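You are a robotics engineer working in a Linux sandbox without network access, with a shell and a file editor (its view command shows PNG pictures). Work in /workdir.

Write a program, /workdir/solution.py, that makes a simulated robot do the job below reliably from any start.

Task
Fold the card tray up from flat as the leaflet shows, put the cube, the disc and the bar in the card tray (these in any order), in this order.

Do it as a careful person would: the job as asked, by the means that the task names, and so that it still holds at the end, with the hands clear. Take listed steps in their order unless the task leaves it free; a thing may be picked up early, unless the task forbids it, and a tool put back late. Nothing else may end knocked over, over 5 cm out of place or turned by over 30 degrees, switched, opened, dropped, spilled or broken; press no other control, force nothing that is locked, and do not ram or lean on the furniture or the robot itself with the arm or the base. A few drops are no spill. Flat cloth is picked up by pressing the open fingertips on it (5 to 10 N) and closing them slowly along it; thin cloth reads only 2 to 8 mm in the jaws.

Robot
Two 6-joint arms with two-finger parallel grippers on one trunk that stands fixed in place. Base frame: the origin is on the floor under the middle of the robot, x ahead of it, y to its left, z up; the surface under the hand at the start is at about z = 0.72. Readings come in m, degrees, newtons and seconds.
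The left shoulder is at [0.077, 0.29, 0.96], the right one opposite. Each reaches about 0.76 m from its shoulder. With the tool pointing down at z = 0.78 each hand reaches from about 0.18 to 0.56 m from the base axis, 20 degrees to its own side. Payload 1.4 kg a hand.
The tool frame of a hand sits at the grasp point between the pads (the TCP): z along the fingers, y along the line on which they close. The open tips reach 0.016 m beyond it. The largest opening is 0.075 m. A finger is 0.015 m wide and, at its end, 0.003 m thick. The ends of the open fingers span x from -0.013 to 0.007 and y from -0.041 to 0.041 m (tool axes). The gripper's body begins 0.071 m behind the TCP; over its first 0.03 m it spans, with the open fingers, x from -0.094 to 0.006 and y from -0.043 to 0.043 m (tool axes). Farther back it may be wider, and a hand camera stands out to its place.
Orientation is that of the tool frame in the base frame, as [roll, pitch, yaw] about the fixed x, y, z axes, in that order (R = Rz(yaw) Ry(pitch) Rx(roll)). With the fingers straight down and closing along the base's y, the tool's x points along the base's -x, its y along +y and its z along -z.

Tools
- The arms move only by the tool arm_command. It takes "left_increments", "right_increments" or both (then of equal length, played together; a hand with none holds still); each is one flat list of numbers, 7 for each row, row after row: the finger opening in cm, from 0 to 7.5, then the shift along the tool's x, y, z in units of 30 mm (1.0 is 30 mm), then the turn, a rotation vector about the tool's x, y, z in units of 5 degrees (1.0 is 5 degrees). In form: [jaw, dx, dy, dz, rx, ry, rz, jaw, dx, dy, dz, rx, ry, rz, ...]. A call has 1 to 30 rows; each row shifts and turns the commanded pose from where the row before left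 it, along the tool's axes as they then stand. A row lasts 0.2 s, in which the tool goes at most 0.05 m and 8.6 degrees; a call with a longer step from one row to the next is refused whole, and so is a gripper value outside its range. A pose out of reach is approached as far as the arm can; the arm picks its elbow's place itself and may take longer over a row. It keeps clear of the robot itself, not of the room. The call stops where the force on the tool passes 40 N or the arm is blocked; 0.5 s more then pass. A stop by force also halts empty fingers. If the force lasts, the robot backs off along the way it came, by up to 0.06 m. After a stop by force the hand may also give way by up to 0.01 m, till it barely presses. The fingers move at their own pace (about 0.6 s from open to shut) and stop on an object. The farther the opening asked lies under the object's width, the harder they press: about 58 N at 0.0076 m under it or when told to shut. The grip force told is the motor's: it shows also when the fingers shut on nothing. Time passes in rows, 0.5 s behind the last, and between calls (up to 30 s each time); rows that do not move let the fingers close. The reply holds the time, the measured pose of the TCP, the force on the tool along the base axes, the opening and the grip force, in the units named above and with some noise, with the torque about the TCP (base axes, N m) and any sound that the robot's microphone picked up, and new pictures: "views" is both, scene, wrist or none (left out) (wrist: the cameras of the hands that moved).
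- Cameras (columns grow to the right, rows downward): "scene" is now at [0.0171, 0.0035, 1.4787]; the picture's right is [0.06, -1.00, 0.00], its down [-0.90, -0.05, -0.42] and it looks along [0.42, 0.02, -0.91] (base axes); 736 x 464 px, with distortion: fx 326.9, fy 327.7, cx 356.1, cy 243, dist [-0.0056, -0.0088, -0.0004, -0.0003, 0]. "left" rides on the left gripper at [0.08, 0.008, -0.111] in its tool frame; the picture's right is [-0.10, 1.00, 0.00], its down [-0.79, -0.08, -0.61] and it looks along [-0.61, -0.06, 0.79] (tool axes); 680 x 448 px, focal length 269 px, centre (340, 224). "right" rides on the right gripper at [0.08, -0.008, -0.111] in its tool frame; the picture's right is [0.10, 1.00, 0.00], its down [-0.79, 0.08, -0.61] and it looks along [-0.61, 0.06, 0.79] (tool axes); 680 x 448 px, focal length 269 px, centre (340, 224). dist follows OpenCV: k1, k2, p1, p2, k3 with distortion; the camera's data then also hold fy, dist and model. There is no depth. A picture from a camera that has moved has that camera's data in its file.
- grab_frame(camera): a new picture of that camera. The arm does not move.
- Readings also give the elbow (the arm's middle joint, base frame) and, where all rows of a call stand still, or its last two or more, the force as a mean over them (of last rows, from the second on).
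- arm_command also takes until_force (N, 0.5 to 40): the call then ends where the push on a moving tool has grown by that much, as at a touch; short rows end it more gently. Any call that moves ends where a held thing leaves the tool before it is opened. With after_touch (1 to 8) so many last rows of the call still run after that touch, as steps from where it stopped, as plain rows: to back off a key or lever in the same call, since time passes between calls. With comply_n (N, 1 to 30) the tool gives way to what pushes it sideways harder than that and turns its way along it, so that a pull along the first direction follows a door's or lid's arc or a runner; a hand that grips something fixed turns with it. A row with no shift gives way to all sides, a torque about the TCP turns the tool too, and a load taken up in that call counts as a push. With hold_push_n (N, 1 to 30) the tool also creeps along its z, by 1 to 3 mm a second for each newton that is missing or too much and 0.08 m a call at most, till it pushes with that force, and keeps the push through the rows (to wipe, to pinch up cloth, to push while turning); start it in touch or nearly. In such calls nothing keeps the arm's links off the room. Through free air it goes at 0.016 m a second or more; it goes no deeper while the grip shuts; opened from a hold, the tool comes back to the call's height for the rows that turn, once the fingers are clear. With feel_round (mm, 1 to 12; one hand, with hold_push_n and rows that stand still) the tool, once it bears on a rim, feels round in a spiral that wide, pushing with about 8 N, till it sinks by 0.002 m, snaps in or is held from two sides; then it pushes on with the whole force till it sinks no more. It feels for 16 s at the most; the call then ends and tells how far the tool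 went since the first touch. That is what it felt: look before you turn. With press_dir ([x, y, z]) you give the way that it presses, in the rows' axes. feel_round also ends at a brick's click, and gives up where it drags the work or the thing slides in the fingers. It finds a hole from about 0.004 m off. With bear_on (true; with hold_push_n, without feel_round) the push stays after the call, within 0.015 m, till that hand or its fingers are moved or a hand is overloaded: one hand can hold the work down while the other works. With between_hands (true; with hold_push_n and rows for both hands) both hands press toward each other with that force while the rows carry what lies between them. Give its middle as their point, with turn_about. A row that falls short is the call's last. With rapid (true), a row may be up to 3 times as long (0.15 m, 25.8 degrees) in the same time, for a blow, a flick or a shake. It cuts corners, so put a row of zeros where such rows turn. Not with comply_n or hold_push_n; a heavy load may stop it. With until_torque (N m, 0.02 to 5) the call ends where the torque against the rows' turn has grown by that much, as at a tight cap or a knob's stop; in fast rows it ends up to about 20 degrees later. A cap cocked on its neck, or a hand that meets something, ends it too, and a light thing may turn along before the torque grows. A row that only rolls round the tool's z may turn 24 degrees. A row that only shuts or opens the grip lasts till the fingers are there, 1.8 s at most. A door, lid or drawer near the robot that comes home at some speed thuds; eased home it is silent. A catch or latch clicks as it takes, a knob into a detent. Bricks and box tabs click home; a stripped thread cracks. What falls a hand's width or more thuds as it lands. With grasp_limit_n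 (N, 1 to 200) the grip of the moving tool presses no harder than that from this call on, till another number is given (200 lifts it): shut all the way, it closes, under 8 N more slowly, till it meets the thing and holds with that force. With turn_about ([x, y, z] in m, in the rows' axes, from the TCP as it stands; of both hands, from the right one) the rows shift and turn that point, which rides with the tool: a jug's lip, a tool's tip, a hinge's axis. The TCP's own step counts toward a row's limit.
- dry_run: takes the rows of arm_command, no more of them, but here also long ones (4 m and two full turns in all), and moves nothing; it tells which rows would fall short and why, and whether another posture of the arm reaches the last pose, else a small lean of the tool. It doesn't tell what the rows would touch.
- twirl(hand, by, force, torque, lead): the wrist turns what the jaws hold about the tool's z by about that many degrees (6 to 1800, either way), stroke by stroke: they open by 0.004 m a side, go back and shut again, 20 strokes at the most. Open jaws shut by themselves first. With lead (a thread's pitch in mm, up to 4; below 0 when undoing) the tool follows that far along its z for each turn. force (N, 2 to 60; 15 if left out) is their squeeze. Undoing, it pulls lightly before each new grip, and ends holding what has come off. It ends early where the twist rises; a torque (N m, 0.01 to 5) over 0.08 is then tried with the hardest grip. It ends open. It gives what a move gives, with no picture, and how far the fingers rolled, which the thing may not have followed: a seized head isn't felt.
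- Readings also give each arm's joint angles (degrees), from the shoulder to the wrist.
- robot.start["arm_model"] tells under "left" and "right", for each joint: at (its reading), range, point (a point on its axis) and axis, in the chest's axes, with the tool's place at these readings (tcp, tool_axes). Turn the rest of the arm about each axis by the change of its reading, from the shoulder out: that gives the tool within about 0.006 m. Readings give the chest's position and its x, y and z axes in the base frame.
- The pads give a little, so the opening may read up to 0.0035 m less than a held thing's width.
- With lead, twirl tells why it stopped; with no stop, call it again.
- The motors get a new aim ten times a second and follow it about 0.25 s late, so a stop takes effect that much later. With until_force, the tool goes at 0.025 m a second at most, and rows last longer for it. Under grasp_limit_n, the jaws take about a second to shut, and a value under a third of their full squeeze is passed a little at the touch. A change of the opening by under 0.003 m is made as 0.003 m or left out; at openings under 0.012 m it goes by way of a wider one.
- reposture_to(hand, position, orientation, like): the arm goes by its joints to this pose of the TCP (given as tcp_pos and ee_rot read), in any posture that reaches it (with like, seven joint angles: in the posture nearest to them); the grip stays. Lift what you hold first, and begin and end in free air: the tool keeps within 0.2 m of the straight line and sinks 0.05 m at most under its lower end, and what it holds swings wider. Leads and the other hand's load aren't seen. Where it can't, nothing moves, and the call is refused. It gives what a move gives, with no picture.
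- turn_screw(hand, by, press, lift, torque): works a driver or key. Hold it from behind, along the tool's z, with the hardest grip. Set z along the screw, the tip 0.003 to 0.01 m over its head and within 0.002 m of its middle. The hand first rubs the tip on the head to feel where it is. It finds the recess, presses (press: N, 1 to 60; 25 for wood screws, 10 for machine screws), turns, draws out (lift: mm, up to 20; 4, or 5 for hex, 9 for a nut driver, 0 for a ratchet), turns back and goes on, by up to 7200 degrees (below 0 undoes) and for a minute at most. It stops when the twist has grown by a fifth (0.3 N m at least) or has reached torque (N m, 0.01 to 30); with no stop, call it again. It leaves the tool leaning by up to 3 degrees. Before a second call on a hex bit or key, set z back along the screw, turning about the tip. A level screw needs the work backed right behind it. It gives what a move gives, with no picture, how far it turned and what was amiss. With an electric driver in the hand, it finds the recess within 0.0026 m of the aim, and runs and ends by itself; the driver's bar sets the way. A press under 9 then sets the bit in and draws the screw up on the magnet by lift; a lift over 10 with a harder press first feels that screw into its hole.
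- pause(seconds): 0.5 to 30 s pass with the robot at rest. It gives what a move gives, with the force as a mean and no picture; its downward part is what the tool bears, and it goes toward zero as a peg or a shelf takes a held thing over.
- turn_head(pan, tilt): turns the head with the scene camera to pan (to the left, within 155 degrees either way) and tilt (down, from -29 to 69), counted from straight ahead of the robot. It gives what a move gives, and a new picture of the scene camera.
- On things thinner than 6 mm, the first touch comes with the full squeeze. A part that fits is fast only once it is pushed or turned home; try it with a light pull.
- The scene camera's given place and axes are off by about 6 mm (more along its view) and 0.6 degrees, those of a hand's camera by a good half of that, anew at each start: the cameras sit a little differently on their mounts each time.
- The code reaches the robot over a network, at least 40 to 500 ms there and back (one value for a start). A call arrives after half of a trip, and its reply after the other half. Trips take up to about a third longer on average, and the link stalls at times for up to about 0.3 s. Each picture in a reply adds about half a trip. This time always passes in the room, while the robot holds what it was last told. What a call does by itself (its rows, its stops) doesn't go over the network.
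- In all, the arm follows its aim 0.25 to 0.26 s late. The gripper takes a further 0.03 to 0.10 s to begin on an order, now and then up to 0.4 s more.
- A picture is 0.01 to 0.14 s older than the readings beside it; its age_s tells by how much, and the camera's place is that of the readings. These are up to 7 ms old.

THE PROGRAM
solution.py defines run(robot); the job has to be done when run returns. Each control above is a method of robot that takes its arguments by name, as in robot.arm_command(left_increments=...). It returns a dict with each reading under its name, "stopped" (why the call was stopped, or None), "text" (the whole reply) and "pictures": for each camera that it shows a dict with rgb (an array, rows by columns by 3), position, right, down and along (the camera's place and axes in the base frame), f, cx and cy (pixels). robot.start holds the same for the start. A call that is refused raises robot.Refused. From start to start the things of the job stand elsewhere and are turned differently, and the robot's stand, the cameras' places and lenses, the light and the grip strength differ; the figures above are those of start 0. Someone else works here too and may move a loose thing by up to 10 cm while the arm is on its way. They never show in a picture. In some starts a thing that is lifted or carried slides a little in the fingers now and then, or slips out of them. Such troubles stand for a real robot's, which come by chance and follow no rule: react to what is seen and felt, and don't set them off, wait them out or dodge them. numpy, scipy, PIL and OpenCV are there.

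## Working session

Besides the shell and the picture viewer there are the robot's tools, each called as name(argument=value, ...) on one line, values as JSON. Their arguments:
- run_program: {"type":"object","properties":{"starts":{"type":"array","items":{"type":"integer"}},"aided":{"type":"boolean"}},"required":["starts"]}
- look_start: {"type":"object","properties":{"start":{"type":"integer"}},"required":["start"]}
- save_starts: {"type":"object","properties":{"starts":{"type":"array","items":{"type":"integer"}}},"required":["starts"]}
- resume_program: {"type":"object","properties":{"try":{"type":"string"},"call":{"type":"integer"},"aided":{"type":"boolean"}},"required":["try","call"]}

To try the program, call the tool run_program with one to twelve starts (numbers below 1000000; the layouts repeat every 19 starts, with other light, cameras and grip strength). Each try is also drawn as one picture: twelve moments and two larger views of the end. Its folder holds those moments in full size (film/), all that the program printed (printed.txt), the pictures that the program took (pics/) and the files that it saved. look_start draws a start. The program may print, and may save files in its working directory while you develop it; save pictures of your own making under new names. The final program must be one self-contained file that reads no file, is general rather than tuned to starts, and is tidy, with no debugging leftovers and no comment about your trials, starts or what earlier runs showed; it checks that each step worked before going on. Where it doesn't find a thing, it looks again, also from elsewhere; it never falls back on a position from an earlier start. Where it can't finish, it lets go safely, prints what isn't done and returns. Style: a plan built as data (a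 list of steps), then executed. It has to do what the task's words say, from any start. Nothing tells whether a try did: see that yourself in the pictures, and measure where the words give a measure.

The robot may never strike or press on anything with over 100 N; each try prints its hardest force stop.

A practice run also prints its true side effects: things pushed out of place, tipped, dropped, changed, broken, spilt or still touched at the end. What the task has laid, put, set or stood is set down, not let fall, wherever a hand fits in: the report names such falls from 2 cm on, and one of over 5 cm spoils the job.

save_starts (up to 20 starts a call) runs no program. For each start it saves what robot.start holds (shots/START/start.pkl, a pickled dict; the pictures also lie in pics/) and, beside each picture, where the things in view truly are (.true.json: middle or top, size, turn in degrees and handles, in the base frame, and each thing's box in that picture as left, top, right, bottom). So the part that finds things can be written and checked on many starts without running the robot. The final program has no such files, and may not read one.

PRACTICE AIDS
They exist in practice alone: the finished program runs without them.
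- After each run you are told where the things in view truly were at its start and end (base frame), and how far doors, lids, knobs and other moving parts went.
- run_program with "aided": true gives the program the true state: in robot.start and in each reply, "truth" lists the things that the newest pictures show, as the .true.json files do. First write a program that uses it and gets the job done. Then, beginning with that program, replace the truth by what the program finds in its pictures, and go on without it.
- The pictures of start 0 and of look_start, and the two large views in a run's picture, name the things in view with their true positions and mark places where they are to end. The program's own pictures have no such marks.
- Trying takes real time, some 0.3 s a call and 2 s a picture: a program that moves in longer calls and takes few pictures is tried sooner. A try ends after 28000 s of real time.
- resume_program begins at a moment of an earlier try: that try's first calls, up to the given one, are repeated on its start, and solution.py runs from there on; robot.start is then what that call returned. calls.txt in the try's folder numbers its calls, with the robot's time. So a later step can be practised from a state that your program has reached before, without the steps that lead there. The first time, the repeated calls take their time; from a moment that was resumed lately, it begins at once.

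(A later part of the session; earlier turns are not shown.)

```bash
cd /workdir/dev; ls -la; wc -l f*.py; cat mk.sh
```

```text
total 992
drwxr-xr-x 2 agent agent   4096 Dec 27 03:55 .
drwxr-xr-x 9 agent agent   4096 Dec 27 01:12 ..
-rw-r--r-- 1 agent agent   4045 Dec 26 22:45 arm0.py
-rw-r--r-- 1 agent agent   1358 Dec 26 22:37 base.py
-rw-r--r-- 1 agent agent  68067 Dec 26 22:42 cal.pkl
-rw-r--r-- 1 agent agent   2170 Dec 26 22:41 cal1.py
-rw-r--r-- 1 agent agent   2927 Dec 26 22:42 cal2.py
-rw-r--r-- 1 agent agent 503702 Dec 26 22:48 cal3.pkl
-rw-r--r-- 1 agent agent   3230 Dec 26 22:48 cal3.py
-rw-r--r-- 1 agent agent   3214 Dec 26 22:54 cal4.py
-rw-r--r-- 1 agent agent   3131 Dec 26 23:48 chain2.py
-rw-r--r-- 1 agent agent   6348 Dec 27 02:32 dh.py
-rw-r--r-- 1 agent agent    409 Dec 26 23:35 dry.py
-rw-r--r-- 1 agent agent   1471 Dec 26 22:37 e1.py
-rw-r--r-- 1 agent agent    589 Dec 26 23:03 e10.py
-rw-r--r-- 1 agent agent   1523 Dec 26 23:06 e11.py
-rw-r--r-- 1 agent agent   1579 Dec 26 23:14 e12.py
-rw-r--r-- 1 agent agent   1559 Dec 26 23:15 e13.py
-rw-r--r-- 1 agent agent   1196 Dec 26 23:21 e14.py
-rw-r--r-- 1 agent agent   2325 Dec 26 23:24 e15.py
-rw-r--r-- 1 agent agent   2111 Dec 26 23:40 e16.py
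-rw-r--r-- 1 agent agent   1056 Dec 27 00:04 e17.py
-rw-r--r-- 1 agent agent   1307 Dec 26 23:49 e18.py
-rw-r--r-- 1 agent agent    932 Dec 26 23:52 e19.py
-rw-r--r-- 1 agent agent   1917 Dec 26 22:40 e2.py
-rw-r--r-- 1 agent agent   1877 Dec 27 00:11 e20.py
-rw-r--r-- 1 agent agent    942 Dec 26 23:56 e21.py
-rw-r--r-- 1 agent agent   1337 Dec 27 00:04 e22.py
-rw-r--r-- 1 agent agent   4626 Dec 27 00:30 e23.py
-rw-r--r-- 1 agent agent   1402 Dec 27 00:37 e24.py
-rw-r--r-- 1 agent agent   1235 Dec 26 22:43 e3.py
-rw-r--r-- 1 agent agent    155 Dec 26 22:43 e4.py
-rw-r--r-- 1 agent agent    965 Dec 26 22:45 e5.py
-rw-r--r-- 1 agent agent    831 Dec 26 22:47 e6.py
-rw-r--r-- 1 agent agent    113 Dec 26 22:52 e7.py
-rw-r--r-- 1 agent agent   1738 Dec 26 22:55 e8.py
-rw-r--r-- 1 agent agent   1509 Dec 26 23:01 e9.py
-rw-r--r-- 1 agent agent    259 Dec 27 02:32 ed.py
-rw-r--r-- 1 agent agent   3489 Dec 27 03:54 f1_base.py
-rw-r--r-- 1 agent agent   7301 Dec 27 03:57 f2_things.py
-rw-r--r-- 1 agent agent  14165 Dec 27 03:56 f3_see.py
-rw-r--r-- 1 agent agent  11155 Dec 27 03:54 f4_arm.py
-rw-r--r-- 1 agent agent   9918 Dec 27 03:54 f5_move.py
-rw-r--r-- 1 agent agent  14369 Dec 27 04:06 f6_folds.py
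-rw-r--r-- 1 agent agent   5045 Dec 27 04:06 f7_plan.py
-rw-r--r-- 1 agent agent  15604 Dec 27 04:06 f8_job.py
-rw-r--r-- 1 agent agent    749 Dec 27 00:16 fake.py
-rw-r--r-- 1 agent agent   2887 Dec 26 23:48 fit2.py
-rw-r--r-- 1 agent agent   1149 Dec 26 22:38 geo1.py
-rw-r--r-- 1 agent agent   1729 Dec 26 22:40 kin.py
-rw-r--r-- 1 agent agent   1186 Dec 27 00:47 leaflets.pkl
-rw-r--r-- 1 agent agent   1789 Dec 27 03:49 lg.py
-rw-r--r-- 1 agent agent   1363 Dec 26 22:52 map1.py
-rwxr-xr-x 1 agent agent    407 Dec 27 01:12 mk.sh
-rw-r--r-- 1 agent agent    929 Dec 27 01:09 mkworlds.py
-rw-r--r-- 1 agent agent   1237 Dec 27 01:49 mkworlds2.py
-rw-r--r-- 1 agent agent    964 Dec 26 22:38 mont.py
-rw-r--r-- 1 agent agent    686 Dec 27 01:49 old_crease.py
-rw-r--r-- 1 agent agent   1602 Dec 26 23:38 plate1.py
-rw-r--r-- 1 agent agent    270 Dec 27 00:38 r.py
-rw-r--r-- 1 agent agent   1069 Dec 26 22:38 rect.py
-rw-r--r-- 1 agent agent    526 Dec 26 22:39 rect2.py
-rw-r--r-- 1 agent agent   8689 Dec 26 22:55 s_arm.py
-rw-r--r-- 1 agent agent   2922 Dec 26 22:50 s_base.py
-rw-r--r-- 1 agent agent   7458 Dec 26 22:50 s_view.py
-rw-r--r-- 1 agent agent   1860 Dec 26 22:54 t_apex.py
-rw-r--r-- 1 agent agent   1965 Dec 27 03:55 t_check.py
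-rw-r--r-- 1 agent agent    858 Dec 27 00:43 t_col.py
-rw-r--r-- 1 agent agent   2539 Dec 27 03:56 t_cube.py
-rw-r--r-- 1 agent agent   1891 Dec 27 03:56 t_find.py
-rw-r--r-- 1 agent agent   1418 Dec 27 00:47 t_fit.py
-rw-r--r-- 1 agent agent   1884 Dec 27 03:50 t_fric.py
-rw-r--r-- 1 agent agent    680 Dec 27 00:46 t_leaf.py
-rw-r--r-- 1 agent agent   2513 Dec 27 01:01 t_map.py
-rw-r--r-- 1 agent agent   1779 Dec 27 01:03 t_parts.py
-rw-r--r-- 1 agent agent   3045 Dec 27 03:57 t_plan.py
-rw-r--r-- 1 agent agent   2317 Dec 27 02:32 t_refit.py
-rw-r--r-- 1 agent agent    892 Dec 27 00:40 t_room.py
-rw-r--r-- 1 agent agent   2901 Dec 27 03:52 t_spot.py
-rw-r--r-- 1 agent agent   1082 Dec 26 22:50 t_tips.py
-rw-r--r-- 1 agent agent    892 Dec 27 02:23 tab.py
-rw-r--r-- 1 agent agent   3963 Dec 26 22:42 vis0.py
-rw-r--r-- 1 agent agent  11260 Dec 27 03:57 worlds.pkl
-rw-r--r-- 1 agent agent    971 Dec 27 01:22 x1.py
-rw-r--r-- 1 agent agent   5187 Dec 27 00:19 xp.py
  126 f1_base.py
  170 f2_things.py
  256 f3_see.py
  212 f4_arm.py
  170 f5_move.py
  263 f6_folds.py
   93 f7_plan.py
  302 f8_job.py
   12 fake.py
   38 fit2.py
 1642 total
#!/bin/bash
# ./mk.sh            -> the final program;  ./mk.sh 'SETTINGS' [files] -> with the dev harness
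cd /workdir/dev; cat f1_base.py f2_things.py f3_see.py f4_arm.py f5_move.py f6_folds.py f7_plan.py f8_job.py > ../solution.py
if [ $# -gt 0 ]; then cat dh.py >> ../solution.py; echo "$1" >> ../solution.py; shift; for f in $@; do cat $f >> ../solution.py; done; fi
python -m py_compile ../solution.py
```

```bash
cd /workdir/dev; cat f1*.py f2*.py
```

```text
"""Folds a card tray up from its flat blank and puts a cube, a disc and a bar in it.

World places are in metres in the robot's base frame. Places on the tray are in millimetres in the tray's frame:
x runs along the tray toward the end that is being closed, y across it, z up from the table. Angles are degrees.
"""
import re
from collections import defaultdict
from contextlib import contextmanager, suppress
from copy import copy
from dataclasses import dataclass, replace
from functools import partial
from itertools import accumulate, cycle, product

import cv2
import numpy as np
from scipy.ndimage import map_coordinates
from scipy.optimize import least_squares
from scipy.spatial import ConvexHull
from scipy.spatial.transform import Rotation

HANDS = ('left', 'right')
TABLE = 0.72
UP = np.array([0.0, 0.0, 1.0])


class Trouble(Exception):
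    """An action did not go as planned."""


# ---------------------------------------------------------------------------------------------------- geometry

def sin(degrees):
    return np.sin(np.radians(degrees))


def cos(degrees):
    return np.cos(np.radians(degrees))


def turn(axis, degrees):
    """The turn about x, y or z (0, 1, 2), for one angle or an array of them."""
    c, s = cos(degrees), sin(degrees)
    R = np.zeros(np.shape(degrees) + (3, 3))
    i, j = (axis + 1) % 3, (axis + 2) % 3
    R[..., axis, axis], R[..., i, i], R[..., j, j], R[..., j, i], R[..., i, j] = 1, c, c, s, -s
    return R


rx, ry, rz = (partial(turn, axis) for axis in range(3))


def rot(vector):
    return cv2.Rodrigues(np.radians(vector))[0]


def rotvec(R):
    return Rotation.from_matrix(R).as_rotvec(degrees=True)


def apply(R, v):
    return (R @ np.asarray(v, float)[..., None])[..., 0]


def norm(v):
    return np.linalg.norm(v, axis=-1)


def unit(v):
    return v / (norm(v)[..., None] + 1e-12)


def atan2(y, x):
    return np.degrees(np.arctan2(y, x))


def wrap(degrees, period=360):
    return (degrees + period / 2) % period - period / 2


def tool(heading, tilt=0, roll=0):
    """Tool axes from the hand's heading, the fingers' lean toward it, and their lean to its left."""
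    return rz(heading) @ ry(-np.asarray(tilt)) @ rx(roll) @ np.diag([-1.0, 1.0, -1.0])


def grid(*axes):
    return np.stack(np.meshgrid(*axes, indexing='ij'), -1).reshape(-1, len(axes))


def cuboid(*half):
    return grid(*[(-h, h) for h in half])


class Frame:
    """A place (x, y) and a yaw on the table, or an array of them; its own coordinates are millimetres."""

    def __init__(self, pose):
        self.pose = np.array(pose, float)
        self.origin, self.yaw = self.pose * (1, 1, 0) + UP * TABLE, self.pose[..., 2]
        self.R = rz(self.yaw)

    def world(self, points):
        offsets = np.asarray(points) @ self.R.swapaxes(-1, -2) / 1000
        return offsets + (self.origin if self.pose.ndim == 1 else self.origin[:, None])

    def local(self, points):
        return (points - self.origin) @ self.R * 1000


WORLD = Frame((0, 0, 0))


@dataclass
class Box:
    centre: np.ndarray
    axes: np.ndarray
    half: np.ndarray

    def distance(self, points):
        beyond = np.abs((points - self.centre) @ self.axes) - self.half
        return norm(np.maximum(beyond, 0)) + np.minimum(beyond.max(-1), 0)


SHELF = Box(np.array([0.0, 0.0, 0.825]), np.eye(3), np.array([0.158, 0.5, 0.033]))      # the robot's own
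SHOULDERS = [Box(np.array([0.06, y, 0.94]), np.eye(3), np.array([0.095, 0.07, 0.09])) for y in (0.3, -0.3)]


# ---------------------------------------------------------------------------------------------------- the things

CARD = 3.0                                          # the card's thickness
SIDE, WALL = 61.5, 53.4                             # a long wall's crease and its width
EAR = 94.9                                          # an ear's crease
END_CREASES = {'outer': 98.3, 'top': 151.3, 'inner': 158.15}
SIGNS = (1, -1)


def blank_panels():
    """The blank's convex panels, each with its outline and the creases that carry it."""
    def strip(x0, y0, x1, y1):
        return [(x0, -y0), (x1, -y1), (x1, y1), (x0, y0)]

    panels = [(strip(-98.3, SIDE, 98.3, SIDE), [])]
    for side in SIGNS:
        panels.append((np.array([(-EAR, SIDE), (EAR, SIDE), (EAR, 114.9), (-EAR, 114.9)]) * (1, side), [('wall', side)]))
    for end in SIGNS:
        creases = [(name, end) for name in END_CREASES]
        strips = strip(98.3, 63, 151.3, 63), strip(151.3, 59.5, 158.15, 59), strip(158.15, 59, 209.7, 56)
        panels += [(np.array(outline) * (end, 1), creases[:k + 1]) for k, outline in enumerate(strips)]
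        for side in SIGNS:
            ear = np.array([(EAR, 65), (152.8, 66), (152.8, 96.9), (127.8, 110.7), (EAR, 112.9)])
            tab = np.array(strip(209.7, 11, 212.5, 11)) + (0, 32.5)
            panels += [(ear * (end, side), [('wall', side), ('ear', end, side)]), (tab * (end, side), creases)]
    return [(np.array([(x, y, z) for z in (0, CARD) for x, y in outline]), creases) for outline, creases in panels]


class Thing:
    """A thing on the table, as convex solids that its frame places."""
    size, droop = None, 0                           # droop: how many mm its far side hangs down when it is carried

    def __init__(self, pose, angles=None):
        self.frame, self.angles = Frame(pose), dict(angles or {})

    def changed(self, shift=0, angles=None):
        thing = copy(self)
        thing.frame, thing.angles = Frame(self.frame.pose + shift), {**self.angles, **(angles or {})}
        return thing

    def corners(self):
        return cuboid(*self.size / 2) + UP * self.size[2] / 2

    def solids(self):
        return [np.arange(len(self.corners()))]

    def points(self):
        return self.frame.world(self.corners())

    def face(self):
        """The points of what shows the thing's own colour."""
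        return self.points()

    def boxes(self):
        return [Box(self.frame.world(UP * self.size[2] / 2), self.frame.R, self.size / 2000)]

    def cloud(self):
        """Points spread over the thing, in its own frame."""
        return np.concatenate([self.corners() * (share, 1, 1) for share in (1, 0.35)])


class Part(Thing):
    """A metal part. Its sides mirror what lies around, so only its top has a colour of its own."""

    def face(self):
        return self.frame.world(self.corners() * (1, 1, 0) + UP * self.size[2])


class Cube(Part):
    name, size, period, black = 'cube', np.array([33.0, 33.0, 33.0]), 90, True


class Bar(Part):
    name, size, period, black = 'bar', np.array([70.0, 18.0, 18.0]), 180, False


class Disc(Part):
    name, size, period, black = 'disc', np.array([46.0, 46.0, 20.0]), 15, False

    def corners(self):
        around, z = grid(np.arange(0, 360, 15), (0, self.size[2])).T
        return np.stack([cos(around) * self.size[0] / 2, sin(around) * self.size[0] / 2, z], -1)


class Table(Thing):
    """The convex hull of places (x, y) on the table top."""

    def __init__(self, places):
        super().__init__((0, 0, 0))
        self.hull = ConvexHull(places)
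        self.middle, self.span = (self.hull.min_bound + self.hull.max_bound) / 2, (self.hull.max_bound - self.hull.min_bound).max() / 2

    def corners(self):
        return self.hull.points[self.hull.vertices] @ np.eye(2, 3) * 1000

    def inside(self, points):
        """How many mm from the edge the points lie."""
        return -1000 * (points[..., :2] @ self.hull.equations[:, :2].T + self.hull.equations[:, 2]).max(-1)


class Leaflet(Thing):
    """The sign with the instructions: a sheet that leans back, toward +y, on a strut."""

    def corners(self):
        return np.array([(-210, 0, 0), (210, 0, 0), (210, 0, 297), (-210, 0, 297)]) @ rx(-27).T

    def boxes(self):
        sheet = Box(self.frame.world(rx(-27) @ (0, 30, 148)), self.frame.R @ rx(-27), np.array([0.21, 0.03, 0.15]))
        return [sheet, Box(self.frame.world((0, 150, 120)), self.frame.R, np.array([0.21, 0.05, 0.12]))]


class Tray(Thing):
    """The card, with an angle for each crease, and marks for walls seen square, ears swung in and ends locked."""
    droop, marks, PANELS = 25, frozenset(), blank_panels()
    FLAT = np.concatenate([corners for corners, _ in PANELS])
    SOLIDS = np.split(np.arange(len(FLAT)), np.cumsum([len(corners) for corners, _ in PANELS])[:-1])
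    # Each crease with the coordinate that it crosses, that coordinate's sign and its place; outermost first.
    CREASES = {**{(name, end): (0, end, END_CREASES[name]) for name in ('inner', 'top', 'outer') for end in SIGNS},
               **{('ear', end, side): (0, end, EAR) for end in SIGNS for side in SIGNS},
               **{('wall', side): (1, side, SIDE) for side in SIGNS}}

    def __init__(self, pose, angles=None):
        super().__init__(pose, angles or dict.fromkeys(self.CREASES, 0.0))

    def marked(self, *marks):
        tray = self.changed()
        tray.marks = self.marks | set(marks)
        tray.angles.update(dict.fromkeys(tray.fixed(), 89.5))
        return tray

    def fixed(self):
        """The creases that are known to be square: ears that were swung in, and those that the locked ends hold."""
        ends = [end for end in SIGNS if ('locked', end) in self.marks]
        return [c for c in self.CREASES if c in self.marks or ends and (c[0] == 'wall' or c[1] in ends)]

    def corners(self):
        corners = self.FLAT.copy()
        for crease, (i, sign, place) in self.CREASES.items():
            k = CARRIED[crease]
            bent = (sign * corners[k, i] - place + 1j * (corners[k, 2] - CARD / 2)) * np.exp(1j * np.radians(self.angles[crease]))
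            corners[k, i], corners[k, 2] = sign * (bent.real + place), bent.imag + CARD / 2
        return corners

    def solids(self):
        return self.SOLIDS

    def boxes(self):
        points, boxes = self.points(), []
        for solid in self.SOLIDS:
            P = points[solid]
            up, along = unit(P[len(P) // 2] - P[0]), unit(P[-1] - P[len(P) // 2])
            axes = np.stack([along, np.cross(up, along), up], -1)
            low, high = (P @ axes).min(0), (P @ axes).max(0)
            boxes.append(Box(axes @ (low + high) / 2, axes, (high - low) / 2))
        return boxes

    def cloud(self):
        corners, points = self.corners(), []
        for solid in self.SOLIDS:
            a, b, *_, c, d = corners[solid[:len(solid) // 2]]
            u, v = grid(*[np.linspace(0, 1, 2 + int(norm(e - a) / 30)) for e in (b, d)]).T[..., None]
            points.append((a + u * (b - a)) * (1 - v) + (d + u * (c - d)) * v)
        return np.concatenate(points)


CARRIED = {crease: np.concatenate([solid for solid, (_, creases) in zip(Tray.SOLIDS, Tray.PANELS) if crease in creases])
           for crease in Tray.CREASES}
PARTS = (Bar, Disc, Cube)
```

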